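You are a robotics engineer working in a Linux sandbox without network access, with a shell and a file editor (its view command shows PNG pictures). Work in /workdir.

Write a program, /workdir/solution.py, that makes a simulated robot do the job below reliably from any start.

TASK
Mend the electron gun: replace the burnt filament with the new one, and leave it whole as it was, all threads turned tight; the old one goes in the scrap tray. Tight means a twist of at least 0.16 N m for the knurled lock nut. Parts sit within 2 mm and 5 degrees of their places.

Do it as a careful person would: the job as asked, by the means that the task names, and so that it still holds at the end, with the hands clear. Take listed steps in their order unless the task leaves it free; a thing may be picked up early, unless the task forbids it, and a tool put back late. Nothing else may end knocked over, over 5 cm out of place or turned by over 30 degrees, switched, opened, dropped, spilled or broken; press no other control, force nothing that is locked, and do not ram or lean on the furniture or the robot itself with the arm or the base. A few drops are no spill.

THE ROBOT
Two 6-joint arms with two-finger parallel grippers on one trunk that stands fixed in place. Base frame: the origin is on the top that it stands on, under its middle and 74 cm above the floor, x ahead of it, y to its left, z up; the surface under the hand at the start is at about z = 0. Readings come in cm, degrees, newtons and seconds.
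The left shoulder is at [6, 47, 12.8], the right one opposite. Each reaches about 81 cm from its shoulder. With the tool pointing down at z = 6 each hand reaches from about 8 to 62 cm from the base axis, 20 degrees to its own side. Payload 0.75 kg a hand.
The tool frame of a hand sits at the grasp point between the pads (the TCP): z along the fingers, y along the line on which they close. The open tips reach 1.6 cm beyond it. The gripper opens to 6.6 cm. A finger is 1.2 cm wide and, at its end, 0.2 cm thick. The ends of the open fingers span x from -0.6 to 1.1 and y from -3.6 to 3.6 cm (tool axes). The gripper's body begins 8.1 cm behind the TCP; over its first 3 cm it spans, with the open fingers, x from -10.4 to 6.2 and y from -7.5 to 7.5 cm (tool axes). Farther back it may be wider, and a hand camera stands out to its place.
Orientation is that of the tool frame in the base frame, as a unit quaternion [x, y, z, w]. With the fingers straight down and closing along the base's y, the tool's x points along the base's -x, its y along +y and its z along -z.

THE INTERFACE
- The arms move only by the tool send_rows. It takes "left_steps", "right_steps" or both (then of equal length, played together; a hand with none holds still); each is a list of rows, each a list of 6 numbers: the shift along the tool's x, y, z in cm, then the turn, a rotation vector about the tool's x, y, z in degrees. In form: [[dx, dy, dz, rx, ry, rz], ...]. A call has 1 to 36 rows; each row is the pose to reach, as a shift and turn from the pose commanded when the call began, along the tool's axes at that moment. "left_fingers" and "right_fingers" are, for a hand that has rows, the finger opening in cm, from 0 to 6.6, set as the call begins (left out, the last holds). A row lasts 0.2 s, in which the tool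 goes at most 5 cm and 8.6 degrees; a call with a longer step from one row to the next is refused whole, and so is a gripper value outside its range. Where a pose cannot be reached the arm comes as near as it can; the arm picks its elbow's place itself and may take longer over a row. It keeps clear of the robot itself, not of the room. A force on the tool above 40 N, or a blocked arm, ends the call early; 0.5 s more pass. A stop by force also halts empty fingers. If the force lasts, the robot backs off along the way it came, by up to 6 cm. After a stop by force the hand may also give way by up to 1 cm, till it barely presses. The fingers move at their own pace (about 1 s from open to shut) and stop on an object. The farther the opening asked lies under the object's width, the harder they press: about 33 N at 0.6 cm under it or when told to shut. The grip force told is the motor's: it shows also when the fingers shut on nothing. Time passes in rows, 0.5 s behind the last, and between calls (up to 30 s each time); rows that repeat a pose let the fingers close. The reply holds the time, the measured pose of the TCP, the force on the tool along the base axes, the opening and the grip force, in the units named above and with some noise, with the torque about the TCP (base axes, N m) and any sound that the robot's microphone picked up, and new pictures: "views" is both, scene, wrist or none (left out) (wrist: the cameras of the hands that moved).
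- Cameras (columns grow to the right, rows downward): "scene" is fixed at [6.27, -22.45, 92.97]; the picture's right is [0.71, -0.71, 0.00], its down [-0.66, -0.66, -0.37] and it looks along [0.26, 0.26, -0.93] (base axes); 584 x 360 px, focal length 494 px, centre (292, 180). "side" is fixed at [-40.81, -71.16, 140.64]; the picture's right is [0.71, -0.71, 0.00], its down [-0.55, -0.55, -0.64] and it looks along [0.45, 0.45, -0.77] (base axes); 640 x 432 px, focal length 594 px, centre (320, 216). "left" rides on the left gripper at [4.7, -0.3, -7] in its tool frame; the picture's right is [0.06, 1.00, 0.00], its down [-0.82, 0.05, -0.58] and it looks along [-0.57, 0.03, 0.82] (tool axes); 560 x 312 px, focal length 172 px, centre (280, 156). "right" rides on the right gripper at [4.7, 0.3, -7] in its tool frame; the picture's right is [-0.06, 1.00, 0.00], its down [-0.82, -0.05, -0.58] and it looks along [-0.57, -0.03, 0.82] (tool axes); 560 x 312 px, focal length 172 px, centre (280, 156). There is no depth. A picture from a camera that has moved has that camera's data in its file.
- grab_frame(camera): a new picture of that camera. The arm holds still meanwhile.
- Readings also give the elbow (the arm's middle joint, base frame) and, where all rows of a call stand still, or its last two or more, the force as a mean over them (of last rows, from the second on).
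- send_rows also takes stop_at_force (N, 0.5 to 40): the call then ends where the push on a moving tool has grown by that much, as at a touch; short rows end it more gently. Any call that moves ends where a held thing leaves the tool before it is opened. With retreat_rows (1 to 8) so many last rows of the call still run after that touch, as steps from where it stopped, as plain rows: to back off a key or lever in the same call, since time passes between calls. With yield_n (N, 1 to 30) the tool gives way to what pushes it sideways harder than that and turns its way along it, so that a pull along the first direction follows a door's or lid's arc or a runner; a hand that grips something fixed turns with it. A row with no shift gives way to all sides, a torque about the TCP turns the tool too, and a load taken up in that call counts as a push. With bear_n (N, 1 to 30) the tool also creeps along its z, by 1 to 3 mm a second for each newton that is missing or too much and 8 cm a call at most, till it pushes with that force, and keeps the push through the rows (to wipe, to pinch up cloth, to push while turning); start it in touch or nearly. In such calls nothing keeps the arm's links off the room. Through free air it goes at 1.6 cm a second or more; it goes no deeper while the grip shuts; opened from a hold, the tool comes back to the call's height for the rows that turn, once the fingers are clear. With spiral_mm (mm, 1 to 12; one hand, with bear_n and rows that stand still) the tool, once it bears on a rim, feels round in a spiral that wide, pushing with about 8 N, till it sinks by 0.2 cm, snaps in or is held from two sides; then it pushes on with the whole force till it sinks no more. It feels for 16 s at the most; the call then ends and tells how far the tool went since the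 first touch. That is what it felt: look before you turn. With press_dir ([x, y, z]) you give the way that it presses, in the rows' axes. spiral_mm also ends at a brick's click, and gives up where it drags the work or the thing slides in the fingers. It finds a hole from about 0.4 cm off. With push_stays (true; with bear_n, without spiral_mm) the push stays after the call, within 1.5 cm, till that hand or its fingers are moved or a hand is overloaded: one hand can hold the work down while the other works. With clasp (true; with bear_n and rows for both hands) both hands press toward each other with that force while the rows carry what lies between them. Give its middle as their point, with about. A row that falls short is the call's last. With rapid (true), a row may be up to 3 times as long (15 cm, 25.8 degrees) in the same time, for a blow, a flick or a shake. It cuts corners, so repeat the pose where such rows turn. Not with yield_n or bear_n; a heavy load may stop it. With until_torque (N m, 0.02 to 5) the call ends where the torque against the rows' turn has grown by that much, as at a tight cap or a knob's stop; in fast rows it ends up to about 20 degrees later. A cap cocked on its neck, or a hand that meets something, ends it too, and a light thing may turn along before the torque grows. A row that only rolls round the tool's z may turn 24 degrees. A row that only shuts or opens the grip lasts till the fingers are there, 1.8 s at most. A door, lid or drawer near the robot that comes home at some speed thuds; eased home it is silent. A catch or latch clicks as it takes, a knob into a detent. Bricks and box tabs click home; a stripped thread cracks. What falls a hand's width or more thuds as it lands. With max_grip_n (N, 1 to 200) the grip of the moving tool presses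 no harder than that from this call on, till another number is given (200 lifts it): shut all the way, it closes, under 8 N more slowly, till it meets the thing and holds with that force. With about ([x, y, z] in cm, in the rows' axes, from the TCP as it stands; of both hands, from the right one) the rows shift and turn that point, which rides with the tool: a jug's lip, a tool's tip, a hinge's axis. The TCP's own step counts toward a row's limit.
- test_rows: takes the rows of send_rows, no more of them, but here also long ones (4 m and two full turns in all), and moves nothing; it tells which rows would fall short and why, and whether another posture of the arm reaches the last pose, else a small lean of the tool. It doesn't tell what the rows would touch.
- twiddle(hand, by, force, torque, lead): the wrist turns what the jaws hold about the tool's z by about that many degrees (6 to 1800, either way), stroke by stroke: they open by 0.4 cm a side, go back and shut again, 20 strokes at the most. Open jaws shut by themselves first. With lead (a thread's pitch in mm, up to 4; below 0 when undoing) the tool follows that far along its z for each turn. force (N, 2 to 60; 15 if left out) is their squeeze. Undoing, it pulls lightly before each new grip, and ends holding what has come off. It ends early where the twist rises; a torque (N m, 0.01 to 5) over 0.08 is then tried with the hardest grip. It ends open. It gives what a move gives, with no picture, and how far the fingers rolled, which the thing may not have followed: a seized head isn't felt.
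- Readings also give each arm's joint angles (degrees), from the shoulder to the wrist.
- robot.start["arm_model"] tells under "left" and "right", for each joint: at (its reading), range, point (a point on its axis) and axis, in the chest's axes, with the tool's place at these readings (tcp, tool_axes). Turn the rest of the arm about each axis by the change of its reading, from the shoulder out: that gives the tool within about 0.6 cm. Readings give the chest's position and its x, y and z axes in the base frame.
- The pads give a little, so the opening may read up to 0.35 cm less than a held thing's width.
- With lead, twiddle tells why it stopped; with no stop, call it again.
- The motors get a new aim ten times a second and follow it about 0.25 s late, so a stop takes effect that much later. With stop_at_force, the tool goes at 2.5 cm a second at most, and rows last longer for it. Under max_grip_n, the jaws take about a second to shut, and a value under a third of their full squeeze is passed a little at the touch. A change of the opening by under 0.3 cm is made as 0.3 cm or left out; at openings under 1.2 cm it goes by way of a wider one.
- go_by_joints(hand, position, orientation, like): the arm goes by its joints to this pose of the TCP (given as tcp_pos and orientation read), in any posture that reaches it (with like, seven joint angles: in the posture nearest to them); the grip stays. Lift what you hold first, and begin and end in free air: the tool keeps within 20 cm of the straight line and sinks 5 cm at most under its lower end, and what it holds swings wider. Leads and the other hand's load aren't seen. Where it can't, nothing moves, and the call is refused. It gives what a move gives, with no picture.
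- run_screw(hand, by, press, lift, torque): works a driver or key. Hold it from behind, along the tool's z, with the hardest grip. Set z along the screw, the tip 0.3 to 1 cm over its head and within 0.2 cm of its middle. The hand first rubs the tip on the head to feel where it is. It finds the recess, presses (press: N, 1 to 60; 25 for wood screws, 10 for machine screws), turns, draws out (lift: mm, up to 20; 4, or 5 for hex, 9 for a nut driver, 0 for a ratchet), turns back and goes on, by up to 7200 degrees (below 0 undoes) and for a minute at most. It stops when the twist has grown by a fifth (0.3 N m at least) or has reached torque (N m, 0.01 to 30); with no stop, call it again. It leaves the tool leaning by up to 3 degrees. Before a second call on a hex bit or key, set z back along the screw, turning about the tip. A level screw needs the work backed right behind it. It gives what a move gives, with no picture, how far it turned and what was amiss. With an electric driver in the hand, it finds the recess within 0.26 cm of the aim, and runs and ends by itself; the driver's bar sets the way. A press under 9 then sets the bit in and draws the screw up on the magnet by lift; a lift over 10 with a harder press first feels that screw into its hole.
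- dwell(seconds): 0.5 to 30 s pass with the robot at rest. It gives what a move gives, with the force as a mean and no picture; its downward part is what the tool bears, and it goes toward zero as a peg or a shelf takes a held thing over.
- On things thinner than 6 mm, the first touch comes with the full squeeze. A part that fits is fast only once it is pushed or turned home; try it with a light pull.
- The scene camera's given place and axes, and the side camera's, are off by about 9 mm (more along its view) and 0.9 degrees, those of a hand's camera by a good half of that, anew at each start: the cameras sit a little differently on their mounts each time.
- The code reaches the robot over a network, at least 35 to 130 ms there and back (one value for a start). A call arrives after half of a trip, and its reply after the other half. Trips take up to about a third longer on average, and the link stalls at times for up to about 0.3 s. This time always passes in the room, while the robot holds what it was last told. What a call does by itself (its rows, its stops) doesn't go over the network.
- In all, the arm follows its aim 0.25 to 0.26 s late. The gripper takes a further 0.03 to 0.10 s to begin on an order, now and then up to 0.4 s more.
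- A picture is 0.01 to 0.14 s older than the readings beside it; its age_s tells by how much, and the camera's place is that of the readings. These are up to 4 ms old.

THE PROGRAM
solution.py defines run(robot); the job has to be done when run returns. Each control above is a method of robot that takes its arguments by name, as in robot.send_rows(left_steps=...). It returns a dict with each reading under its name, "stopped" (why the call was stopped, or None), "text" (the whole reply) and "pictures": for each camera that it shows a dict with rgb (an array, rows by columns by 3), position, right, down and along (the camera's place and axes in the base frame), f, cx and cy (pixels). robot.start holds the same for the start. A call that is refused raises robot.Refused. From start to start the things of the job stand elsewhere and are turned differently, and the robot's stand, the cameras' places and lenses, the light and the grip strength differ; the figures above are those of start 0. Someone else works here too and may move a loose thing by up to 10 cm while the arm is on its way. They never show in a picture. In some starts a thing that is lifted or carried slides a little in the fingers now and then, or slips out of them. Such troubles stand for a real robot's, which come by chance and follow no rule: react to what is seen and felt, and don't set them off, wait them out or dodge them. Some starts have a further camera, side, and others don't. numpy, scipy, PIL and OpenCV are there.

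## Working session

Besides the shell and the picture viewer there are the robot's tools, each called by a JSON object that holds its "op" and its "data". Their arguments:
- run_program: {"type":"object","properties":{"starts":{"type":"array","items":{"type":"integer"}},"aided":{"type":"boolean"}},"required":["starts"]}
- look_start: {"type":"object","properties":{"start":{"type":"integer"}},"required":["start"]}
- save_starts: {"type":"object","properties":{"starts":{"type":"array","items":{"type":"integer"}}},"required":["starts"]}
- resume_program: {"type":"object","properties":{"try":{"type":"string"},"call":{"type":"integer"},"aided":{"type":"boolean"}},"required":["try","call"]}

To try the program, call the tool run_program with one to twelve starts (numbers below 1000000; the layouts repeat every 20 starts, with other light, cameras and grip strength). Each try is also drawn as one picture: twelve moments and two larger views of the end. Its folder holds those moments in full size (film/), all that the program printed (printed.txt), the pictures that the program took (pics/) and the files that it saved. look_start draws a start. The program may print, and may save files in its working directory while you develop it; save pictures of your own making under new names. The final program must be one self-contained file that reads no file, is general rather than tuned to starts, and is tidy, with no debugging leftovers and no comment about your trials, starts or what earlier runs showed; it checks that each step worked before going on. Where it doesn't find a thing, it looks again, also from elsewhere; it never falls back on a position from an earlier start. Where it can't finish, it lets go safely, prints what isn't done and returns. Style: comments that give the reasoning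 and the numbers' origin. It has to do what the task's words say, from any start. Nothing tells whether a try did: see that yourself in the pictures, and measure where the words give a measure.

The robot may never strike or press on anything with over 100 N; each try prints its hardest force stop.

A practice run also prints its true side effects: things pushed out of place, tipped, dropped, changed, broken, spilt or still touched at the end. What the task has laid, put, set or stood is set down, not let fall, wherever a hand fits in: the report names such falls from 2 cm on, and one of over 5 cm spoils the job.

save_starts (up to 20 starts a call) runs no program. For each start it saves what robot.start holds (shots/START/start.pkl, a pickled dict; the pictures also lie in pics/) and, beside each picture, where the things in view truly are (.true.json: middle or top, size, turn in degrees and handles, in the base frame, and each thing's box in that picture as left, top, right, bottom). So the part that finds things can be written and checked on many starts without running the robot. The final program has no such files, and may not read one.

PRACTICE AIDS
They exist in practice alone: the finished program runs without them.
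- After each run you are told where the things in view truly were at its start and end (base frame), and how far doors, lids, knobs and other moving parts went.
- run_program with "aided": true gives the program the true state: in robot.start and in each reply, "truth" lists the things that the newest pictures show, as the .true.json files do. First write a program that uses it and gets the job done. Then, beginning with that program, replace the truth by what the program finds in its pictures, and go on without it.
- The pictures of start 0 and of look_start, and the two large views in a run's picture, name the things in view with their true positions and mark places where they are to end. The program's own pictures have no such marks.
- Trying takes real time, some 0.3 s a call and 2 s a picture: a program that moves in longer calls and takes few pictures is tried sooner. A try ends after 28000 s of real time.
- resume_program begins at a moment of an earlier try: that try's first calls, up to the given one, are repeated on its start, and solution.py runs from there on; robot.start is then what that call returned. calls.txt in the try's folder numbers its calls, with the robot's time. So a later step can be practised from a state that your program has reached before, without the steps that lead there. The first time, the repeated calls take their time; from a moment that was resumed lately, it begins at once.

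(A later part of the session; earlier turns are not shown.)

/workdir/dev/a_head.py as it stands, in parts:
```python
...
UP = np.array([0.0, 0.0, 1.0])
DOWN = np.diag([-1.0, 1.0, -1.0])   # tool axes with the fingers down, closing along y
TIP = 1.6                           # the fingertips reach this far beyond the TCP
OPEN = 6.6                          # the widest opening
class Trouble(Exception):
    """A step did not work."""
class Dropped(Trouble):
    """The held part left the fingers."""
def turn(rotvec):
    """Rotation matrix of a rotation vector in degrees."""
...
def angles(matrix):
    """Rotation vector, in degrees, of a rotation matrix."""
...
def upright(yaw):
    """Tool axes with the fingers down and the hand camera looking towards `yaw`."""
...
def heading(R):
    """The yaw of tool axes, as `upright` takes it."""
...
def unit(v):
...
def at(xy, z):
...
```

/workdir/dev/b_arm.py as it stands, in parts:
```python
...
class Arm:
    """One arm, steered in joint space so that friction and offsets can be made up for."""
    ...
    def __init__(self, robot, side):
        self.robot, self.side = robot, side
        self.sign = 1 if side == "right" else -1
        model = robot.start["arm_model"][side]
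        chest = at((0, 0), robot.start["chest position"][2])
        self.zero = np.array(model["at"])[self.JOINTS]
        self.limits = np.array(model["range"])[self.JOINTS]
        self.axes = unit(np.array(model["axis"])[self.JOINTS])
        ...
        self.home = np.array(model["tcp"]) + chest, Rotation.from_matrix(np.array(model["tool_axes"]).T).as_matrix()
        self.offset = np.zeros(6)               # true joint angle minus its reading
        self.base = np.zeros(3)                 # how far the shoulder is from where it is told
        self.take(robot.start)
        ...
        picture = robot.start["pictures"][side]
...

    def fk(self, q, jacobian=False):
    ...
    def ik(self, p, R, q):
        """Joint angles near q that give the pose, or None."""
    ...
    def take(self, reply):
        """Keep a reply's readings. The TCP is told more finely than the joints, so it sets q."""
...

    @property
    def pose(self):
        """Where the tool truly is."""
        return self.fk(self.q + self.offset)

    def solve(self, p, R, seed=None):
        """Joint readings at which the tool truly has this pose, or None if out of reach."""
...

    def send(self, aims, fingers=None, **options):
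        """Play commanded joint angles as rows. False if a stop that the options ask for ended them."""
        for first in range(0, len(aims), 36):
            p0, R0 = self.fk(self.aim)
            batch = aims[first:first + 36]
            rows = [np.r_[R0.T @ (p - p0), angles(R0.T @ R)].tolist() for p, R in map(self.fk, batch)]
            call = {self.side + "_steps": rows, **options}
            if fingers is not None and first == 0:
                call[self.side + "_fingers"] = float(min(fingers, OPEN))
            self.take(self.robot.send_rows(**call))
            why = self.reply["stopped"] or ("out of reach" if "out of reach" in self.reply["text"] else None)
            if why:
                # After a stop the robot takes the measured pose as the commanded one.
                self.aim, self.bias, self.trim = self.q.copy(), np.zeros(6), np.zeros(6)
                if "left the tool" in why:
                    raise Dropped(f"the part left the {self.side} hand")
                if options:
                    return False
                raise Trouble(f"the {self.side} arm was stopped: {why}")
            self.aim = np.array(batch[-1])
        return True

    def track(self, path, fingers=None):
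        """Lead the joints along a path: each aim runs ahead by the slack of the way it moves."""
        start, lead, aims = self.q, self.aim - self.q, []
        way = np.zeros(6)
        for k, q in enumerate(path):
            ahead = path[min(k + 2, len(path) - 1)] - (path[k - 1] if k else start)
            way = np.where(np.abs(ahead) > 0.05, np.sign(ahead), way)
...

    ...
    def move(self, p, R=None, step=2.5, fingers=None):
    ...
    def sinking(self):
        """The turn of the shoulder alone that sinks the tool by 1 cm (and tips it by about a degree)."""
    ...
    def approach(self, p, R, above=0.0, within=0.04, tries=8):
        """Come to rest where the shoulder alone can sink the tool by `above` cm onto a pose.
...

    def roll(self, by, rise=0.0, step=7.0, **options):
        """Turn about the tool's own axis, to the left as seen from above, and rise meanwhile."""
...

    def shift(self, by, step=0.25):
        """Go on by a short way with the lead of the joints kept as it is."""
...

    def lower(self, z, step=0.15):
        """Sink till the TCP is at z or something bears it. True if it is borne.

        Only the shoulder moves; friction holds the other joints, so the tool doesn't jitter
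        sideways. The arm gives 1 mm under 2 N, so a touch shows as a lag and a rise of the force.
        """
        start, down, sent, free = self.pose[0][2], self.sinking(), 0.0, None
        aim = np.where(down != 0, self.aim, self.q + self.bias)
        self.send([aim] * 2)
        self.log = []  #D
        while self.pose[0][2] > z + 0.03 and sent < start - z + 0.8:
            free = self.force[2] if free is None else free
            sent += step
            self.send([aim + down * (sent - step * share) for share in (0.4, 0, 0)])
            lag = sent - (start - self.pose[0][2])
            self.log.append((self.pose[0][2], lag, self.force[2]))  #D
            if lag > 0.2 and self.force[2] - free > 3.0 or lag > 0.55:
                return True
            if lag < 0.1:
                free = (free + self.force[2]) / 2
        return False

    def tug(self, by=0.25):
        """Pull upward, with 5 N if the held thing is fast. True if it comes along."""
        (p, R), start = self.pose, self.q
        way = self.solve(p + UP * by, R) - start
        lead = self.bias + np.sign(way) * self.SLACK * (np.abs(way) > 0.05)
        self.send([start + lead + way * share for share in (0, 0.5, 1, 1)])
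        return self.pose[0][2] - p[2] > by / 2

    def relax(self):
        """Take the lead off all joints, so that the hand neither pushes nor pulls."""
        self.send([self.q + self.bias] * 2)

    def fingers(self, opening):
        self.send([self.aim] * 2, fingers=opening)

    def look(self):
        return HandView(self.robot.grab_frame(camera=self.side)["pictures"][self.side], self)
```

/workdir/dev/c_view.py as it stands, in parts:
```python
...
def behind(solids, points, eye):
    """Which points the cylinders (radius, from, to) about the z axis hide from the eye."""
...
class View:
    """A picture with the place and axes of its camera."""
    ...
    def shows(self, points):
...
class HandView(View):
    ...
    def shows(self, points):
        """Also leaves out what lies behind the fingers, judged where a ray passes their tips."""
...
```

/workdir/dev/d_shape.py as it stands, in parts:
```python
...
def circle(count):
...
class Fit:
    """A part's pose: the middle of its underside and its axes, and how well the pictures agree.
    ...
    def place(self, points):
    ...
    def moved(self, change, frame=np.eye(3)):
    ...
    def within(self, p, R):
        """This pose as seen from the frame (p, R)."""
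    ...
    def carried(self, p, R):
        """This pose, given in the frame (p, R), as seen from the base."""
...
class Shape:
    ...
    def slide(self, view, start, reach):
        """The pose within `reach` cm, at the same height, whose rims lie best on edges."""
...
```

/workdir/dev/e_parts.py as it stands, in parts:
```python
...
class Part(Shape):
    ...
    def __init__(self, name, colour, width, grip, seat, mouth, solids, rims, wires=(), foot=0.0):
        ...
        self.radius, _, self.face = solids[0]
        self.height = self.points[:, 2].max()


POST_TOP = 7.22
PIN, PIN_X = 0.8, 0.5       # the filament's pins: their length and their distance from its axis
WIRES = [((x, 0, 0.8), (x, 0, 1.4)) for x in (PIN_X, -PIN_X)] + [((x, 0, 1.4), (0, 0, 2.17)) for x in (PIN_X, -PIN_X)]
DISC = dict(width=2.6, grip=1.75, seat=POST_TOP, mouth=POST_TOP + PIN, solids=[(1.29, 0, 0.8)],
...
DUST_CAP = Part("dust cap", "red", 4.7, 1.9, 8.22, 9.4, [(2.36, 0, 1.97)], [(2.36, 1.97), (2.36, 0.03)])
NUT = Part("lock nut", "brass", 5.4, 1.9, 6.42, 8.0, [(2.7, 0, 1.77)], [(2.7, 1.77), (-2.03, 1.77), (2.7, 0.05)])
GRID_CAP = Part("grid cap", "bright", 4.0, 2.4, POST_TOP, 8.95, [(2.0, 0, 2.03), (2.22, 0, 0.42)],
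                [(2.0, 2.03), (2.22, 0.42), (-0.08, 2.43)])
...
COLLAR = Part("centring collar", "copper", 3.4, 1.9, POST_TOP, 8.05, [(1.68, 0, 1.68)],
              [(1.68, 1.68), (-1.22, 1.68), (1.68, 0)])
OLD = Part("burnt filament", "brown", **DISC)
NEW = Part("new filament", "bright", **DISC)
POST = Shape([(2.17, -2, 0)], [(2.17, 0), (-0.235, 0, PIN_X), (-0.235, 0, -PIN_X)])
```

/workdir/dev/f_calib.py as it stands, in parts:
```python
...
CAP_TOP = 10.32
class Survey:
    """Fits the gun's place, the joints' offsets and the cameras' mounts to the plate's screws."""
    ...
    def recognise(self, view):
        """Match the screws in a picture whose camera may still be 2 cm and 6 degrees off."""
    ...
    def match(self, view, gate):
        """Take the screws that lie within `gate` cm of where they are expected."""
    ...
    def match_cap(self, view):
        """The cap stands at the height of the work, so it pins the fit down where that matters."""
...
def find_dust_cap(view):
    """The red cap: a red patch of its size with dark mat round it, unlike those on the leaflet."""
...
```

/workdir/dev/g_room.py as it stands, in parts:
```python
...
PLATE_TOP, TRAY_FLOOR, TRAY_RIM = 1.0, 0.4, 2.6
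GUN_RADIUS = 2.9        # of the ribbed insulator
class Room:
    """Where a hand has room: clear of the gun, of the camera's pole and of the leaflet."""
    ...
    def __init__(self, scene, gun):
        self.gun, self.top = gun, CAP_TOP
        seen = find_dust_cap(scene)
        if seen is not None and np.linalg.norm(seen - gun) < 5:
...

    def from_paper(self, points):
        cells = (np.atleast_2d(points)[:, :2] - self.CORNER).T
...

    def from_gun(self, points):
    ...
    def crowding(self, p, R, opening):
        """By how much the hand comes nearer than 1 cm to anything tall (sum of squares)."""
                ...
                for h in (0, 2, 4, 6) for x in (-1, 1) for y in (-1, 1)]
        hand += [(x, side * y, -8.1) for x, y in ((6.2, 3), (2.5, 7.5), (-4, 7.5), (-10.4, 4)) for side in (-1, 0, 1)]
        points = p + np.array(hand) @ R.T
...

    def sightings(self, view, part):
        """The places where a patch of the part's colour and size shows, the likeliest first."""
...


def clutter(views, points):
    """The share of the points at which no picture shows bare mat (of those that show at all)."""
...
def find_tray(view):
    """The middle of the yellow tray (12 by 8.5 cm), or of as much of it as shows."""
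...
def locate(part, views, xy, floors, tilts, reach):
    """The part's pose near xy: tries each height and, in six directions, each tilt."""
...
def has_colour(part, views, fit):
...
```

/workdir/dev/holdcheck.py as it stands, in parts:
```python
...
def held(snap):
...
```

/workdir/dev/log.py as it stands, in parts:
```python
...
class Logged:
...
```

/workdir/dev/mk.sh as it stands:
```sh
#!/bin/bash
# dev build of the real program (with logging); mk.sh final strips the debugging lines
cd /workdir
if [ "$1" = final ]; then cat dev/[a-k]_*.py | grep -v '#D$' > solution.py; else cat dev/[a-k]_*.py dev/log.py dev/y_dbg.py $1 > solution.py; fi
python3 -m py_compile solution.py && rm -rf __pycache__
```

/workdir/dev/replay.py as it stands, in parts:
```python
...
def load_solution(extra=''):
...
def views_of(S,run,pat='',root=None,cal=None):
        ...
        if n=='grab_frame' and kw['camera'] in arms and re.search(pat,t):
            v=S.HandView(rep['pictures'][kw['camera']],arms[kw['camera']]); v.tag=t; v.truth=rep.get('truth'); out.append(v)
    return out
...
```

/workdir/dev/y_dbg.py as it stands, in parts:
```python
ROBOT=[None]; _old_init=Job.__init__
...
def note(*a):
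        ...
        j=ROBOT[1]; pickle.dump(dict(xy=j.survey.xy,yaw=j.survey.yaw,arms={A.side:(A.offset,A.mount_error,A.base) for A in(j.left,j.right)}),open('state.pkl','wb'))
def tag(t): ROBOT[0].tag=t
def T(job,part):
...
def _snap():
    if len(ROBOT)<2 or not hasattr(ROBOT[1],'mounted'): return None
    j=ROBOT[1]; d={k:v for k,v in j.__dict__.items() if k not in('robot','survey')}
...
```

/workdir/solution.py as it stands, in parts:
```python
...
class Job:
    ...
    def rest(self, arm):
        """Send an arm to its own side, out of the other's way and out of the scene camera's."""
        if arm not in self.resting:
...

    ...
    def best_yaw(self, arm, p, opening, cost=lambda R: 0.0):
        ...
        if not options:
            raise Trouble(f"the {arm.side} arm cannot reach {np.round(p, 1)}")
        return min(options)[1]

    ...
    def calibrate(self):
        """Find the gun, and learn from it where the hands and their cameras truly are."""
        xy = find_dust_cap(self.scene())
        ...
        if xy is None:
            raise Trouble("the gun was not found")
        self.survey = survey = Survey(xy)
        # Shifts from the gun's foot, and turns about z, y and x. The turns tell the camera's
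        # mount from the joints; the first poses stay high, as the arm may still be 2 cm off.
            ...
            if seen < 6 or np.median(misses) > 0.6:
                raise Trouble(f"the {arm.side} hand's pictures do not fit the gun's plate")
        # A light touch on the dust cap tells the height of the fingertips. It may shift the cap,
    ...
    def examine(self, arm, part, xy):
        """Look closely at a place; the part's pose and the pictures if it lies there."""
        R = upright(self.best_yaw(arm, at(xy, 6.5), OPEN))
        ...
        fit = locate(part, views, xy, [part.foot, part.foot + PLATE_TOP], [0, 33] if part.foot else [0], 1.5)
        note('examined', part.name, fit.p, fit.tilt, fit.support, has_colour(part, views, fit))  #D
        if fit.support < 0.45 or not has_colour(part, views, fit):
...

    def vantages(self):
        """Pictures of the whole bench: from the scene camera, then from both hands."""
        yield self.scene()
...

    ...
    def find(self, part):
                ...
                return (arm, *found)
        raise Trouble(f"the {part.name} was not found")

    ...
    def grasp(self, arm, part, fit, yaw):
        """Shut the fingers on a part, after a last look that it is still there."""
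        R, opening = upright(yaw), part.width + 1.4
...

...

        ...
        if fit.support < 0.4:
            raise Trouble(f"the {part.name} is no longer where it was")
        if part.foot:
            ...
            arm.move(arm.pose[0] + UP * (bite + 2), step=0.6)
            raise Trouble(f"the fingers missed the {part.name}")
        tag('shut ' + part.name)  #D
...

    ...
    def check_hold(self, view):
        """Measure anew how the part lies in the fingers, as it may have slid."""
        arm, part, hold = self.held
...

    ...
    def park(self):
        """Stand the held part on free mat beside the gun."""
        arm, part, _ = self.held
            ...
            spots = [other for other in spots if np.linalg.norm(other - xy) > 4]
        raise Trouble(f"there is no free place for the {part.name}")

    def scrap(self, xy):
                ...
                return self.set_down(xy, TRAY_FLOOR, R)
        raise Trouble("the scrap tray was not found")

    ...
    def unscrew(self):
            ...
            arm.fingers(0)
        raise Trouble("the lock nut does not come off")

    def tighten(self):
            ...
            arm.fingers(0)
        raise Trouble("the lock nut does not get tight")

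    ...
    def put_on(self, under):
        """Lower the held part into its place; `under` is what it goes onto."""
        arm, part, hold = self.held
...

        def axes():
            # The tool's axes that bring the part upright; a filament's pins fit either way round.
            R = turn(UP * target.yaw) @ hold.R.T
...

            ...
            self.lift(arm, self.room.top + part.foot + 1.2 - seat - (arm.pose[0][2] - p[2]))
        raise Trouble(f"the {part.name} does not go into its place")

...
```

View /tmp/m.png

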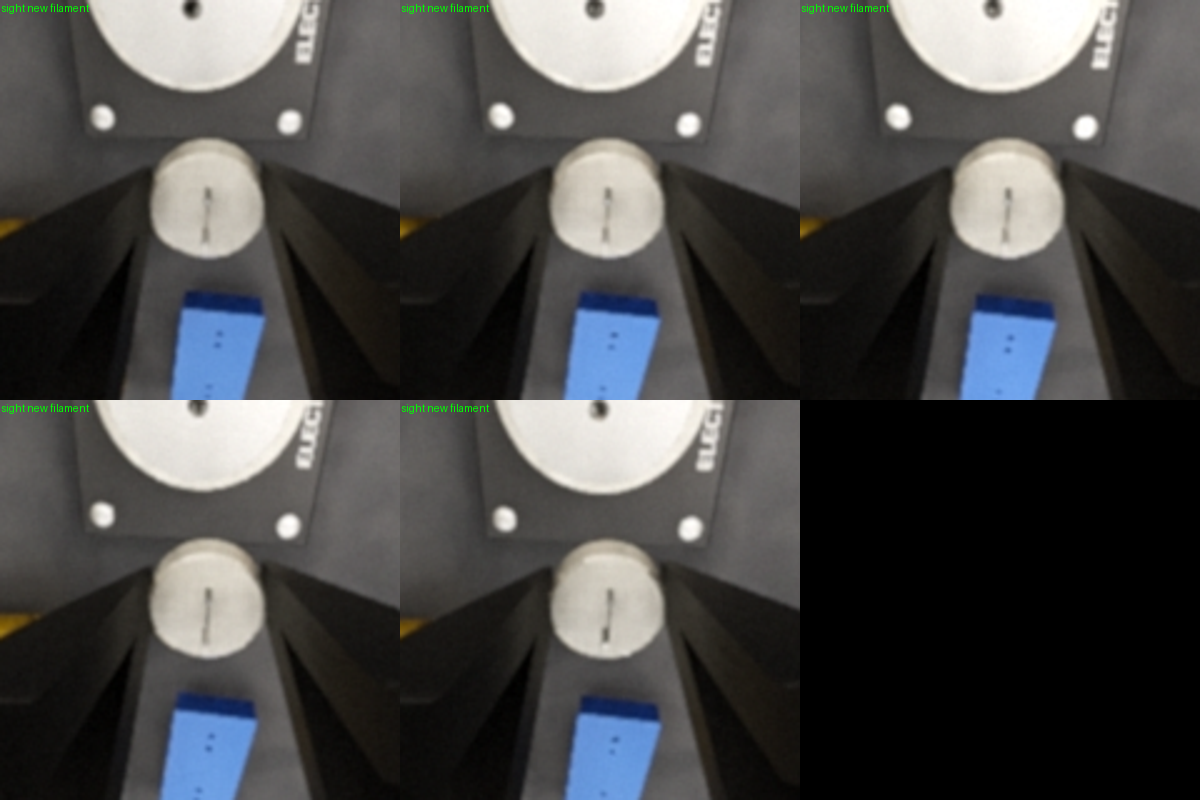

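```bash
cd /workdir && cp -r dev /tmp/dev_bak_021
python3 - <<'E'
import re
p='dev/b_arm.py'; s=open(p).read()
s=s.replace('''        self.offset = np.zeros(6)               # true joint angle minus its reading
''','''        self.leftward = -np.sign(self.axes[5] @ self.home[1][:, 2])     # the last joint's sense, from above
        self.gripped = 0.0                      # the opening at which the fingers took what they hold
        self.offset = np.zeros(6)               # true joint angle minus its reading
''')
s=s.replace('''    def solve(self, p, R, seed=None):''','''    @property
    def wound(self):
        """How far the wrist is turned to the left, as seen from above."""
        return self.leftward * self.q[5]

    def solve(self, p, R, seed=None):''')
a=s.index('    def send(self'); b=s.index('    def track(self')
s=s[:a]+'''    def send(self, aims, fingers=None, **options):
        """Play commanded joint angles as rows. False if a stop that the options ask for ended them."""
        for first in range(0, len(aims), 36):
            p0, R0 = self.fk(self.aim)
            batch = aims[first:first + 36]
            rows = [np.r_[R0.T @ (p - p0), angles(R0.T @ R)].tolist() for p, R in map(self.fk, batch)]
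            call = {self.side + "_steps": rows, **options}
            if fingers is not None and first == 0:
                call[self.side + "_fingers"], self.gripped = float(min(fingers, OPEN)), 0.0
            try:
                self.take(self.robot.send_rows(**call))
            except self.robot.Refused as refusal:
                raise Trouble(f"a move of the {self.side} arm was refused: {refusal}") from None
            self.aim = np.array(batch[-1])
            why = self.reply["stopped"] or ("out of reach" if "out of reach" in self.reply["text"] else "")
            if why:
                # After a stop the robot takes the measured pose as the commanded one.
                self.aim, self.bias, self.trim = self.q.copy(), np.zeros(6), np.zeros(6)
            if "left the tool" in why or self.width < self.gripped - 0.6:
                self.gripped = 0.0
                raise Dropped(f"the part left the {self.side} hand")
            if why and not options:
                raise Trouble(f"the {self.side} arm was stopped: {why}")
            if why:
                return False
        return True

'''+s[b:]
a=s.index('    def roll(self'); b=s.index('    def shift(self')
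s=s[:a]+'''    def roll(self, by, step, **options):
        """Turn the last joint alone, to the left as seen from above."""
        shares = np.linspace(0, 1, int(np.ceil(abs(by) / step)) + 1)[1:]
        return self.send([self.aim + np.eye(6)[5] * self.leftward * by * s for s in shares], **options)

'''+s[b:]
a=s.index('    def lower(self'); b=s.index('    def relax(self')
s=s[:a]+'''    def lower(self, z, step=0.15):
        """Sink till the TCP is at z or something bears it. True if it is borne.

        Only the shoulder moves; friction holds the other joints, so the tool doesn't jitter
        sideways. In free air it sticks and slips. It is borne once it lags 3 mm (6 N) more than
        it did before any slip.
        """
        start, down, sent, lag, free = self.pose[0][2], self.sinking(), 0.0, 0.0, []
        aim = np.where(down != 0, self.aim, self.q + self.bias)
        self.send([aim] * 2)
        self.log = []  #D
        while self.pose[0][2] > z + 0.03:
            height, sent = self.pose[0][2], sent + step
            self.send([aim + down * (sent - step * share) for share in (0.4, 0, 0)])
            if height - self.pose[0][2] > 0.1:
                free.append(lag)
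            lag = sent - (start - self.pose[0][2])
            self.log.append((self.pose[0][2], lag, self.force[2]))  #D
            if lag > 0.3 + min(max(free) if len(free) > 1 else 0.25, 0.35):
                return True
        return False

    def tug(self):
        """Pull upward, lightly and then, if it gives, a little farther. True if the held thing comes along."""
        (p, R), start, aim = self.pose, self.q, self.aim
        way = self.ik(p + UP, R, start + self.offset) - self.offset - start
        lead = self.bias + np.sign(way) * self.SLACK * (np.abs(way) > 0.2)
        for low, high, least in ((0, 0.25, 0.05), (0.4, 0.7, 0.3)):
            self.send([start + lead + way * by for by in (low, (low + high) / 2, high, high)])
            self.log = self.pose[0][2] - p[2]  #D
            if self.pose[0][2] - p[2] < least:
                self.send([aim] * 2)
                return False
        return True

'''+s[b:]
s=s.replace('''    def look(self):''','''    def shut(self, width):
        """Shut the fingers. True if they hold something of this width; the pads give by up to 0.35 cm."""
        self.fingers(0)
        self.gripped = self.width if -0.4 < self.width - width < 0.25 else 0.0
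        return self.gripped > 0

    def look(self):''')
open(p,'w').write(s)

p='dev/g_room.py'; s=open(p).read()
s=s.replace('''        hand += [(x, side * y, -8.1)''','''        hand += [(5.5, y, -6) for y in (-1.5, 1.5)]     # the camera
        hand += [(x, side * y, -8.1)''')
s=s.replace('''    def sightings(self, view, part):''','''    def hides(self, xy, eye):
        """The share of a small part at xy that the gun hides from a camera."""
        points = at(xy - self.gun, 1.5) + 1.3 * circle(8)
        return behind([(GUN_RADIUS, 0, self.top)], points, eye - at(self.gun, 0)).mean()

    def sightings(self, view, part):''')
s=s.replace('''        self.gun, self.top = gun, CAP_TOP
''','''        self.gun = gun
        # The parts that lie on the gun, or may, with the heights that they reach.
        self.stack = {part: part.seat + part.height for part in (OLD, COLLAR, GRID_CAP, NUT, DUST_CAP)}
''')
s=s.replace('''    def from_paper(self, points):''','''    @property
    def top(self):
        return max([POST_TOP, *self.stack.values()]) + 0.1

    def from_paper(self, points):''')
open(p,'w').write(s)
E
cat > dev/h_job.py <<'E'


# ------------------------------------------------------------------ the job

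THREAD = 0.4            # the nut's travel on its thread: four turns of 1 mm
SWING = 135             # the wrist turns this far either way; after 270 degrees a new grip centres the hand anew
CAPTURE = 0.07          # a bore finds what it goes over from this far off


def next_offset(caught):
    """Where to aim, relative to the sighted place, after a part has caught at these offsets."""
    spots = 0.025 * (np.indices((29, 29)).reshape(2, -1).T - 14)

    def near(offset, reach):
        return np.exp(-((spots - offset) ** 2).sum(1) / (2 * reach ** 2))

    odds = near(0, 0.1)         # the sighting errs by about 1 mm
    for offset in caught:
        odds = odds * (1 - 0.65 * near(offset, CAPTURE))
    return max(spots, key=lambda spot: odds @ near(spot, CAPTURE))


class Job:
    def __init__(self, robot):
        self.robot = robot
        self.right, self.left = Arm(robot, "right"), Arm(robot, "left")
        self.room = self.survey = None
        self.places = {}        # where each part that is off the gun was last put or seen
        self.held = None        # (arm, part, its pose in the tool's frame)
        self.resting = set()

    # -------------------------------------------------------------- getting about

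    def holds(self, arm):
        return self.held is not None and self.held[0] is arm

    def rest(self, arm):
        """Send an arm to its own side, out of the other's way and out of the scene camera's."""
        if arm not in self.resting:
            here = arm.pose[0]
            if here[2] < 16:
                arm.move(at(here, 17))
            arm.move([22, -38 * arm.sign, 25], upright(0))
            self.resting.add(arm)

    def use(self, arm):
        self.rest(self.left if arm is self.right else self.right)
        self.resting.discard(arm)

    def travel(self, arm, p, R, fingers=None):
        """Go to a pose: over the gun if the way passes it, over the loose things (4 cm) if it is far."""
        self.use(arm)
        here = arm.pose[0]
        far = np.linalg.norm((p - here)[:2]) > 9
        passes_gun = self.room.from_gun(np.linspace(here, p, 30)).min() < 10
        hanging = TIP
        if self.holds(arm):
            hanging, fingers = self.held[1].grip + self.held[1].foot, None
        if far or passes_gun:
            level = (self.room.top if passes_gun else 4) + hanging + (1.7 if far else 1.0)
            if here[2] < level - 0.4:
                arm.move(at(here, level))
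            if p[2] < level - 0.4:
                arm.move(at(p, level), R, fingers=fingers)
        arm.move(p, R, fingers=fingers)

    def arm_for(self, xy, liked=None):
        """The liked arm if the place is well within its reach, else the nearer one."""
        def distance(arm):
            return np.linalg.norm(xy[:2] - arm.points[1, :2])

        return liked if liked and distance(liked) < 55 else min((self.right, self.left), key=distance)

    def best_yaw(self, arm, p, opening, cost=lambda R: 0.0):
        """The turn of the upright hand at p that has most room, shows most and costs least."""
        options = []
        for yaw in np.arange(-180, 180, 10):
            R = upright(yaw)
            q = arm.solve(p, R, arm.zero)
            if q is not None and abs(q[5]) < 160:
                hidden = self.room.hides(p[:2], p + R @ arm.mount[0])
                options.append((self.room.crowding(p, R, opening) + 3 * hidden + cost(R) + (yaw / 300) ** 2, yaw))
        if not options:
            raise Trouble(f"the {arm.side} arm cannot reach {np.round(p, 1)}")
        return min(options)[1]

    # -------------------------------------------------------------- calibration

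    def find_gun(self):
        xy = find_dust_cap(self.scene())
        if xy is None and "side" in self.robot.start["pictures"]:
            xy = find_dust_cap(View(self.robot.grab_frame(camera="side")["pictures"]["side"]))
        for x, y in itertools.product((25, 15), (-8, 5)):
            if xy is None:
                self.use(self.right)
                self.right.move([x, y, 25], upright(0))
                xy = find_dust_cap(self.right.look())
        if xy is None:
            raise Trouble("the gun was not found")
        return xy

    def calibrate(self):
        """Find the gun, and learn from it where the hands and their cameras truly are."""
        self.survey = survey = Survey(self.find_gun())
        # Shifts from the gun's foot, and turns about z, y and x. The turns tell the camera's
        # mount from the joints; the first poses stay high, as the arm may still be 2 cm off.
        poses = [((-1, 0, 19), 0, 0, 0), ((-2, 0, 15), 0, 0, 0), ((0, 0, 13.5), 60, 0, 0),
                 ((0, 0, 13), 125, 0, 0), ((0, 0, 14), 30, 0, -15), ((0, 0, 13), -85, 0, 0),
                 ((-1, 0, 15), 0, 15, 0), ((-3, 0, 14), 0, -15, 0), ((-1, -9, 13), 0, 0, 0),
                 ((-3, -11, 8), 0, 0, 0), ((-3, -10, 15), 0, 0, 0), ((2, 0, 13), 0, 0, 0)]
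        for arm in (self.left, self.right):
            self.use(arm)
            arm.offset, arm.mount_error, arm.base = np.zeros(6), np.zeros(6), np.zeros(3)
            seen = 0
            for shift, yaw, pitch, roll in poses:
                R = turn(UP * yaw * arm.sign) @ turn([0, pitch, 0]) @ turn([roll * arm.sign, 0, 0]) @ DOWN
                arm.move(at(survey.xy, 0) + np.multiply(shift, [1, arm.sign, 1]), R, fingers=OPEN)
                view = arm.look()
                if survey.match(view, 0.7) if seen >= 3 else survey.recognise(view):
                    seen += 1
                    if seen <= 4:
                        survey.fit()
            if seen < 6 or np.median(survey.fit()) > 0.6:
                raise Trouble(f"the {arm.side} hand's pictures do not fit the gun's plate")
            for view in [sight[0] for sight in survey.sights if sight[0].arm is arm]:
                survey.match_cap(view)
            survey.fit()
        # A light touch on the dust cap tells the height of the fingertips. It may shift the cap,
        # so it comes after all the pictures. The pictures tell that height to 4 mm.
        touch = at(survey.xy, CAP_TOP + TIP)
        for arm in (self.right, self.left):
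            self.use(arm)
            arm.move(touch + UP * 3, upright(0), fingers=2.0)
            for _ in range(3):
                arm.approach(touch, upright(0), above=1.3, tries=1)
                borne = arm.lower(touch[2] - 0.8)
                note('touch', arm.pose[0] - touch, borne, trail(arm, touch[2]))  #D
                if borne and arm.pose[0][2] < touch[2] + 0.5:
                    survey.touches.append((arm, arm.q.copy()))
                    break
            arm.move(touch + UP * 3, fingers=OPEN)
        survey.fit()
        misses = survey.fit()  #D
        for arm in (self.right, self.left):  #D
            note('calib', arm.side, len(survey.sights), len(survey.caps), np.median(misses), misses.max(), survey.xy, survey.cap, survey.yaw, arm.offset, arm.mount_error, arm.base)  #D
        self.room = Room(self.scene(), survey.xy)

    # -------------------------------------------------------------- looking

    def scene(self):
        for arm in (self.right, self.left):
            self.rest(arm)
        tag('scene')  #D
        return View(self.robot.grab_frame(camera="scene")["pictures"]["scene"])

    def look(self, arm):
        view = arm.look()
        solids = [(GUN_RADIUS, PLATE_TOP, NUT.seat - 0.2), (2.1, PLATE_TOP, POST_TOP - 0.05)]
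        if GRID_CAP in self.room.stack:
            solids.append((GRID_CAP.radius - 0.15, GRID_CAP.seat, GRID_CAP.seat + GRID_CAP.face - 0.1))
        view.blocks.append((Fit(at(self.room.gun, 0)), solids))
        return view

    def on_gun(self, part, arm):
        """Look at the gun's top; the part's pose if it lies there, straight or not."""
        views, above = [], self.room.top + TIP + 1.0
        poses = [(-0.5, above, 0), (4.0, above, 0)]
        if part.foot:
            # The white disc shows against the white post only from low down, where it stands out over its rim.
            poses.insert(0, (-7.5, POST_TOP, 60 * arm.sign))
        for ahead, z, yaw in poses:
            R = upright(yaw)
            self.travel(arm, at(self.room.gun, z) - ahead * R[:, 0], R, OPEN)
            tag('gun ' + part.name)  #D
            views.append(self.look(arm))
        fit = locate(part, views, self.room.gun, [part.seat, part.seat + 0.6], [0], 0.6)
        note('on gun?', part.name, fit.p - at(self.room.gun, part.seat), fit.tilt, fit.support, has_colour(part, views, fit))  #D
        if fit.support < 0.3 or not has_colour(part, views, fit):
            return None
        self.room.stack[part] = fit.place(part.points)[:, 2].max()
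        self.places.pop(part, None)
        return fit

    def examine(self, arm, part, xy):
        """Look closely at a place; the part's pose and the pictures if it lies there."""
        R = upright(self.best_yaw(arm, at(xy, 6.5), OPEN))
        views = []
        for ahead, aside in ((3, -4), (3, 4), (-0.5, 0)):
            p = at(xy, 6.5) + R @ [-ahead, aside, 0]
            if self.room.from_gun(xy) < 15:
                p[2] = self.room.top + TIP + 1.0
            if arm.solve(p, R) is not None and (aside == 0 or self.room.crowding(p, R, OPEN) < 1):
                self.travel(arm, p, R, OPEN)
                tag('examine ' + part.name)  #D
                views.append(self.look(arm))
        if not views:
            return None
        # A filament stands on its two pins, or has fallen over by 33 degrees onto its rim.
        fit = locate(part, views, xy, [part.foot, part.foot + PLATE_TOP], [0, 33] if part.foot else [0], 1.5)
        note('examined', part.name, fit.p, fit.tilt, fit.support, has_colour(part, views, fit))  #D
        if fit.support < 0.45 or not has_colour(part, views, fit):
            return None
        if fit.tilt < 8:
            fit = part.plain.fit(views, Fit(fit.p), [0.5, 0.5, 0.5, 0, 0, 0, 0.3])
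        return fit, views

    def vantages(self):
        """Pictures of the whole bench: from the scene camera, then from both hands."""
        yield self.scene()
        for x, y, yaw in ((-6, -7, 0), (5, -14, 60), (-6, 8, 0), (5, 14, -60), (4, -2, 120), (-4, 3, -120)):
            p = at(self.room.gun + [x, y], 20)
            arm = self.arm_for(p)
            self.travel(arm, p, upright(yaw), OPEN)
            tag('vantage')  #D
            yield self.look(arm)

    def candidates(self, part):
        if part in self.places:
            yield self.places.pop(part)
        for view in self.vantages():
            yield from [xy for xy in self.room.sightings(view, part)
                        if all(np.linalg.norm(xy - other) > 2.5 for other in self.places.values())][:3]

    def find(self, part, liked):
        """Search the bench for a part; gives the arm that is to take it, its pose and its pictures."""
        tried = []
        for xy in self.candidates(part):
            arm = self.arm_for(xy, liked)
            if any(np.linalg.norm(xy - other) < 1.2 for other in tried) or arm.solve(at(xy, 6.5), DOWN, arm.zero) is None:
                continue
            tried.append(xy)
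            found = self.examine(arm, part, xy)
            if found:
                self.places[part] = found[0].p[:2]
                self.room.stack.pop(part, None)
                return (arm, *found)
        self.room.stack.setdefault(part, self.room.top)     # the gun is to be looked at again, too
        raise Trouble(f"the {part.name} was not found")

    # -------------------------------------------------------------- taking

    def grasp(self, arm, part, fit, yaw):
        """Shut the fingers on a part, after a last look that it is still there."""
        R, opening = upright(yaw), part.width + 1.4
        bite = part.face + TIP - part.grip      # how far the fingertips pass the part's face
        self.travel(arm, part.grip_point(fit) + UP * (bite + part.height - part.face + 0.8), R, opening)
        tag('pre ' + part.name)  #D
        view = self.look(arm)
        before = fit.p  #D
        fit = part.plain.fit([view], fit, [0.5, 0.5, 0.02, 0.5, 0.5, 0, 0.3], guess=part.plain.slide(view, fit, 0.7))
        note('pre', part.name, fit.p - before, fit.support, 'yaw', yaw)  #D
        if fit.support < 0.4:
            raise Trouble(f"the {part.name} is no longer where it was")
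        if part.foot:
            fit, clear = part.spin([view], fit)
            note('spin', fit.yaw, clear)  #D
        goal = part.grip_point(fit)
        arm.approach(goal + UP * bite, R, within=0.05, tries=3)
        for _ in range(3):
            if arm.pose[0][2] > goal[2] + 0.15:
                arm.shift(UP * (goal[2] - arm.pose[0][2]))
        miss = arm.pose[0] - goal  #D
        if arm.pose[0][2] > goal[2] + 0.4 or not arm.shut(part.width):
            note('missed', miss, arm.width)  #D
            raise Trouble(f"the fingers missed the {part.name}")
        tag('shut ' + part.name)  #D
        view = self.look(arm)
        # The pads have centred the part between them; its height is still known.
        aside = (fit.place(UP * part.face / 2) - view.tcp) @ view.tool[:, 1]
        start = Fit(fit.p - aside * view.tool[:, 1], fit.R, fit.swell)
        fit = part.fit([view], start, [0.2, 0.1, 0.02, 0.5, 1.0, 5 * part.foot, 0.3], view.tool)
        self.held = arm, part, fit.within(view.tcp, view.tool)
        note('gripped', part.name, 'miss', miss, 'w', arm.width, 'in hand', self.held[2].p, angles(self.held[2].R @ DOWN), fit.swell, fit.support)  #D

    def lift(self, arm, z):
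        """Straight up to a height, slowly enough not to drag along what the part sat on."""
        p, R = arm.pose
        if z > p[2]:
            arm.move(at(p, z), R, step=0.5)

    def check_hold(self, view):
        """Measure anew how the part lies in the fingers, as it may have slid."""
        arm, part, hold = self.held
        before = hold.carried(view.tcp, view.tool)
        fit = part.fit([view], before, [0.2, 0.1, 0.02, 0.3, 0.7, 5 * part.foot, 0.3], view.tool)
        if fit.support < 0.75 * hold.support or np.linalg.norm(fit.p - before.p) > 0.06:
            note('SLID?', (fit.p - before.p) @ view.tool, fit.support, hold.support)  #D
            guesses = [part.slide(view, before.moved(np.r_[0, 0, z, 0, tilt, 0, 0], view.tool), 0.6)
                       for z in (0, 0.4) for tilt in (0, -10, 10)]
            fit = max((part.fit([view], before, [0.4, 0.1, 0.4, 1, 8, 8 * part.foot, 0.12], view.tool, guess)
                       for guess in guesses), key=lambda fit: fit.support)
        view.blocks.append((fit, [(part.radius + 0.35, -0.1, part.height)]))
        hold = fit.within(view.tcp, view.tool)
        note('hold', hold.p, angles(hold.R @ DOWN), hold.swell, hold.support)  #D
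        self.held = arm, part, hold
        return hold

    def take_off(self, arm, part, fit):
        """Lift a part off the gun."""
        if fit.tilt < 8 and abs(fit.p[2] - part.seat) < 0.3:
            fit = Fit(at(fit.p, part.seat))
        # The nut is taken with the wrist wound up for a whole stroke.
        self.grasp(arm, part, fit, heading(arm.pose[1]) - SWING - arm.wound if part is NUT else 0)
        if part is NUT:
            self.unscrew()
        del self.room.stack[part]
        self.lift(arm, max(self.room.top + part.foot, fit.p[2]) + part.grip + 1.0)

    def fetch(self, part, liked):
        """Find a part on the bench and lift it."""
        arm, fit, views = self.find(part, liked)
        middle, opening = fit.place(UP * part.face / 2), part.width + 1.4
        prints = np.array([(x, side * (opening / 2 + y), 0) for x in (-0.7, 0, 0.7) for y in (0, 0.6) for side in (-1, 1)])

        def cost(R):
            # A fallen filament is taken along the line that it fell about, leaning to the camera.
            lean = fit.R[:, 2] @ R
            return 6 * clutter(views, middle + prints @ R.T) + 40 * lean[1] ** 2 - lean[0]

        self.grasp(arm, part, fit, self.best_yaw(arm, part.grip_point(fit), opening, cost))
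        del self.places[part]
        self.lift(arm, arm.pose[0][2] + 3.5)

    def obtain(self, part, liked):
        """Get a part into a hand, from the gun or from wherever it lies."""
        if self.held is None and part in self.room.stack:
            arm = liked or self.right
            fit = self.on_gun(part, arm)
            if fit is not None:
                self.take_off(arm, part, fit)
        if self.held is None:
            self.fetch(part, liked)

    # -------------------------------------------------------------- setting down

    def release(self):
        arm, part, _ = self.held
        arm.relax()
        arm.fingers(arm.width + 1.1)
        self.held = None
        self.lift(arm, arm.pose[0][2] - part.grip + part.height + TIP + 1.0)

    def set_down(self, xy, floor, R):
        arm, part, hold = self.held
        R = turn(np.degrees(np.cross(R @ hold.R[:, 2], UP))) @ R    # the part is to stand upright
        p = at(xy, floor + part.foot) - R @ hold.p
        self.travel(arm, p + UP * 3, R)
        arm.approach(p, R, above=1.0, tries=1)
        for _ in range(2):
            borne = arm.lower(p[2] - 0.8)
            note('set', part.name, borne, arm.pose[0] - p, trail(arm, p[2]))  #D
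            if arm.pose[0][2] < p[2] + 0.6:
                break
        else:
            raise Trouble(f"something is in the way of the {part.name}")
        self.places[part] = (arm.pose[0] + R @ hold.p)[:2]
        self.release()

    def park(self):
        """Stand the held part on free mat beside the gun."""
        arm, part, _ = self.held
        gun, R = self.room.gun, upright(0)
        spots = [gun + [x, -y * arm.sign] for x in np.arange(-12, 9, 1.5) for y in np.arange(13, 32, 1.5)]
        spots = [xy for xy in spots if self.room.crowding(at(xy, part.grip), R, OPEN) == 0
                 and all(np.linalg.norm(xy - other) > 7.4 for other in self.places.values())]
        spots.sort(key=lambda xy: np.linalg.norm(xy - gun - [-1, -10 * arm.sign]))
        around = np.vstack([circle(int(6 * r)) * r * [0.8, 1, 1] for r in np.arange(0.5, 5, 0.6)]) + UP
        while spots:
            xy = spots[0]
            self.travel(arm, at(xy + [3, 7 * arm.sign], 14), R)
            tag('park ' + part.name)  #D
            view = self.look(arm)
            self.check_hold(view)
            points = at(xy - [0.5, 0], 0) + around
            note('park', xy, view.shows(points).mean(), clutter([view], points))  #D
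            if clutter([view], points) < 0.015:
                return self.set_down(xy, 0, R)
            spots = [other for other in spots if np.linalg.norm(other - xy) > 4]
        raise Trouble(f"there is no free place for the {part.name}")

    def put_on(self, under):
        """Lower the held part into its place; `under` is what it goes onto."""
        arm, part, hold = self.held
        gun, seat = self.room.gun, part.seat + (THREAD if part is NUT else 0)
        clear = self.room.top + part.foot + 1.2
        target = Fit(at(gun, POST_TOP if under is POST else under.seat), turn(UP * (self.survey.yaw + 90)))

        def axes():
            # The tool's axes that bring the part upright; a filament's pins fit either way round.
            R = turn(UP * target.yaw) @ hold.R.T
            spin = 180 * round((25 * arm.sign - heading(R)) / 180) if part.foot else -heading(R)
            return turn(UP * spin) @ R

        caught = []
        for _ in range(14):
            # One picture shows both the part and its place, so the camera's own error drops out.
            R = axes()
            self.travel(arm, at(gun, clear) - R @ hold.p - 4 * unit(R[:, 0] * [1, 1, 0]), R)
            tag('sight ' + part.name)  #D
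            view = self.look(arm)
            hold = self.check_hold(view)
            seen = getattr(under, "plain", under).fit([view], target, [0.15, 0.15, 0.02, 0, 0, 1.0, 0.3])
            note('target', seen.p - at(gun, target.p[2]), seen.yaw, seen.support)  #D
            xy = seen.p[:2] if seen.support > 0.55 and part is not DUST_CAP else gun
            R, offset = axes(), next_offset(caught)
            p = at(xy + offset, seat) - R @ hold.p
            self.travel(arm, p + UP * (clear - seat), R)
            miss = arm.approach(p + UP * (part.mouth - seat), R, above=max(0.3, self.room.top - 0.4 - part.mouth) + 0.5)
            borne = arm.lower(p[2] - 0.3)
            note('lowered', part.name, 'off', offset, 'miss', miss[:2], arm.tries, borne, arm.pose[0] - p, 'yaw %.0f' % heading(R))  #D
            note('      ', trail(arm, p[2]))  #D
            if arm.pose[0][2] - p[2] < 0.25:
                self.room.stack[part] = seat + part.height
                return
            caught.append(offset + miss[:2])
            self.lift(arm, p[2] + clear - seat)
        raise Trouble(f"the {part.name} does not go into its place")

    # -------------------------------------------------------------- the nut

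    def regrip(self, arm, wound):
        """Take the nut anew with the wrist wound that far. The other joints keep their aims."""
        arm.fingers(OPEN)
        low = NUT.seat + THREAD / 2 + NUT.grip - arm.pose[0][2]
        if abs(low) > 0.3:
            arm.shift(UP * 0.7 * low)
        arm.roll(wound - arm.wound, 20)
        if not arm.shut(NUT.width):
            raise Dropped("the fingers lost the lock nut")
        note('regrip', arm.pose[0] - at(self.room.gun, 0), arm.width, arm.force)  #D

    def unscrew(self):
        """Turn the held nut to the left till a light pull lifts it."""
        arm = self.held[0]
        arm.relax()
        for stroke in range(10):
            arm.roll(SWING - arm.wound, 7 if stroke == 0 else 12)
            p = arm.pose[0]  #D
            free = arm.tug()
            note('unscrew', stroke, p - at(self.room.gun, 0), arm.log)  #D
            if free:
                return
            self.regrip(arm, -SWING)
        raise Trouble("the lock nut does not come off")

    def tighten(self):
        """Run the held nut down, and turn it tight.

        The wrist's friction shows in the torque, so the twist is what it has beyond that of the
        free run. The twist is over 0.2 N m in the last ten degrees, where the wrist creeps; then
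        the nut stops hard. The turn ends at 0.38 N m, well before the fingers slip.
        """
        arm = self.held[0]
        friction, turned, creep, loaded = [0.14], 0.0, 0, 0
        arm.relax()
        trace = []  #D
        while turned < 3600 * THREAD * 1.7:
            if arm.wound < (-SWING - 25 if creep else -SWING + 5):
                self.regrip(arm, SWING)
                tag('tighten'); self.look(arm); note('  turned', turned); T(self, NUT)  #D
            before = arm.wound
            if creep:
                arm.roll(-0.7, 1)
            elif arm.roll(-min(105, SWING + arm.wound), 3, until_torque=0.18):
                friction.append(arm.torque[2])
            else:
                note('  stop', arm.reply['stopped'][:90])  #D
                creep = 20
            turned += before - arm.wound
            twist = arm.torque[2] - np.median(friction)
            trace.append('%.0f/%.2f' % (turned, twist))  #D
            loaded += twist > 0.18
            creep = max(creep - 1, 4 * (twist > 0.18))
            if twist > 0.38 or loaded > 50:
                note('tight', np.median(friction), *trace)  #D
                return
        note('not tight', np.median(friction), *trace)  #D
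        raise Trouble("the lock nut does not get tight")

    # -------------------------------------------------------------- the steps

    def remove(self, part):
        self.obtain(part, self.right)
        self.park()

    def discard(self):
        """Set the burnt filament down in the scrap tray."""
        xy = next((xy for xy in map(find_tray, self.vantages()) if xy is not None), None)
        if xy is None:
            raise Trouble("the scrap tray was not found")
        self.obtain(OLD, self.arm_for(xy))
        arm = self.held[0]
        for _ in range(5):
            R = upright(self.best_yaw(arm, at(xy, TRAY_FLOOR + PIN + OLD.grip), 4))
            self.travel(arm, at(xy, 15) - R[:, 0] * 1.5, R)
            tag('tray')  #D
            view = self.look(arm)
            before, xy = xy, find_tray(view)
            note('tray', before, xy)  #D
            if xy is None:
                break
            if self.held is None:
                if np.linalg.norm(xy - self.places[OLD]) < 3:
                    return
                raise Trouble("the burnt filament is not in the scrap tray")
            if np.linalg.norm(xy - before) < 2:
                self.check_hold(view)
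                self.set_down(xy, TRAY_FLOOR, R)
        raise Trouble("the scrap tray is no longer where it was")

    def mount(self, part, under):
        """Put a part on the gun, and see that it sits right."""
        self.obtain(part, None if part is NEW else self.right)
        arm = self.held[0]
        self.put_on(under)
        if part is NUT:
            self.tighten()
        self.release()
        fit = self.on_gun(part, arm)
        T(self, part)  #D
        # The nut centres what is under it, so only the dust cap has to be looked at for that.
        if (fit is None or fit.tilt > 8 or abs(fit.p[2] - part.seat) > 0.25
                or part is DUST_CAP and self.room.from_gun(fit.p) > 0.13):
            raise Trouble(f"the {part.name} does not sit right")

    def recover(self, trouble):
        """After a failed step: let go of what is lost or fast, and get the hands clear."""
        if self.held:
            arm, part, _ = self.held
            over_gun = self.room.from_gun(arm.pose[0]) < 5
            if isinstance(trouble, Dropped):
                self.held, self.places[part] = None, arm.pose[0][:2]
                if over_gun:
                    self.room.stack.setdefault(part, self.room.top + part.height + part.foot)
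            elif over_gun and part is NUT and not arm.tug():
                self.room.stack.setdefault(part, NUT.seat + THREAD + NUT.height)
                self.release()
        for arm in (self.right, self.left):
            if arm not in self.resting:
                if not self.holds(arm):
                    arm.fingers(max(arm.width + 1.1, 4.0))
                self.lift(arm, 14)

    def persist(self, step, *arguments):
        """Try a step up to six times. Each try begins with a look, so it copes with moved things."""
        failure = None
        for _ in range(6):
            try:
                if failure:
                    self.recover(failure)
                return step(*arguments)
            except Trouble as trouble:
                print(f"Hitch: {trouble}.")
                note('HITCH', trouble)  #D
                failure = trouble
        raise failure

    def give_up(self, trouble):
        """Stand what is held on the mat, and take the hands away."""
        for step in (lambda: self.recover(trouble), lambda: self.held and self.park(),
                     lambda: self.rest(self.right), lambda: self.rest(self.left)):
            try:
                step()
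            except Trouble as more:
                print(f"Hitch: {more}.")
E
cat > dev/k_run.py <<'E'


def run(robot):
    robot = Logged(robot)  #D
    job = Job(robot)
    # The gun comes apart from the top down, and goes together in the reverse order.
    steps = [("measure the gun's place", job.calibrate)]
    steps += [(f"take off the {part.name}", job.remove, part) for part in (DUST_CAP, NUT, GRID_CAP, COLLAR)]
    steps += [("put the burnt filament in the scrap tray", job.discard)]
    steps += [(f"fit the {part.name}", job.mount, part, under) for part, under in (
        (NEW, POST), (COLLAR, NEW), (GRID_CAP, COLLAR), (NUT, GRID_CAP), (DUST_CAP, GRID_CAP))]
    for count, (_, step, *arguments) in enumerate(steps):
        try:
            note('==', steps[count][0])  #D
            job.persist(step, *arguments)
        except Trouble as trouble:
            job.give_up(trouble)
            print(f"Stopped, as {trouble}. Not done: {'; '.join(name for name, *_ in steps[count:])}.")
            return
    job.give_up(None)
    job.scene()  #D
    print("The gun is mended.")
E
python3 - <<'E'
p='/workdir/dev/e_parts.py'; s=open(p).read()
s=s.replace('''        self.height = self.points[:, 2].max()
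''','''        self.height = self.points[:, 2].max()

    def grip_point(self, fit):
        """Where the TCP of an upright hand goes to take the part."""
        return fit.place(UP * self.face / 2) + UP * (self.grip - self.face / 2)
''')
open(p,'w').write(s)
p='/workdir/dev/y_dbg.py'; s=open(p).read()
s=s.replace("def tag(t):","def trail(arm,z): return ' '.join('%.2f/%.2f/%.1f'%(a-z,b,c) for a,b,c in arm.log)\ndef tag(t):")
s=s.replace("not hasattr(ROBOT[1],'mounted')","not hasattr(ROBOT[1],'resting')")
open(p,'w').write(s)
E
dev/mk.sh && python3 - <<'E'
import sys; sys.path.insert(0,'/workdir/dev')
from replay import *
S=load_solution(); c=[]
for k in range(10):
    o=S.next_offset(c); c.append(o); print(o,end=' ')
E
```

```text
[0. 0.] [0. 0.] [-0.03 -0.03] [0.08 0.05] [-0.08  0.08] [ 0.05 -0.1 ] [-0.1  -0.08] [0.03 0.12] [ 0.12 -0.03] [-0.12  0.03] 
```

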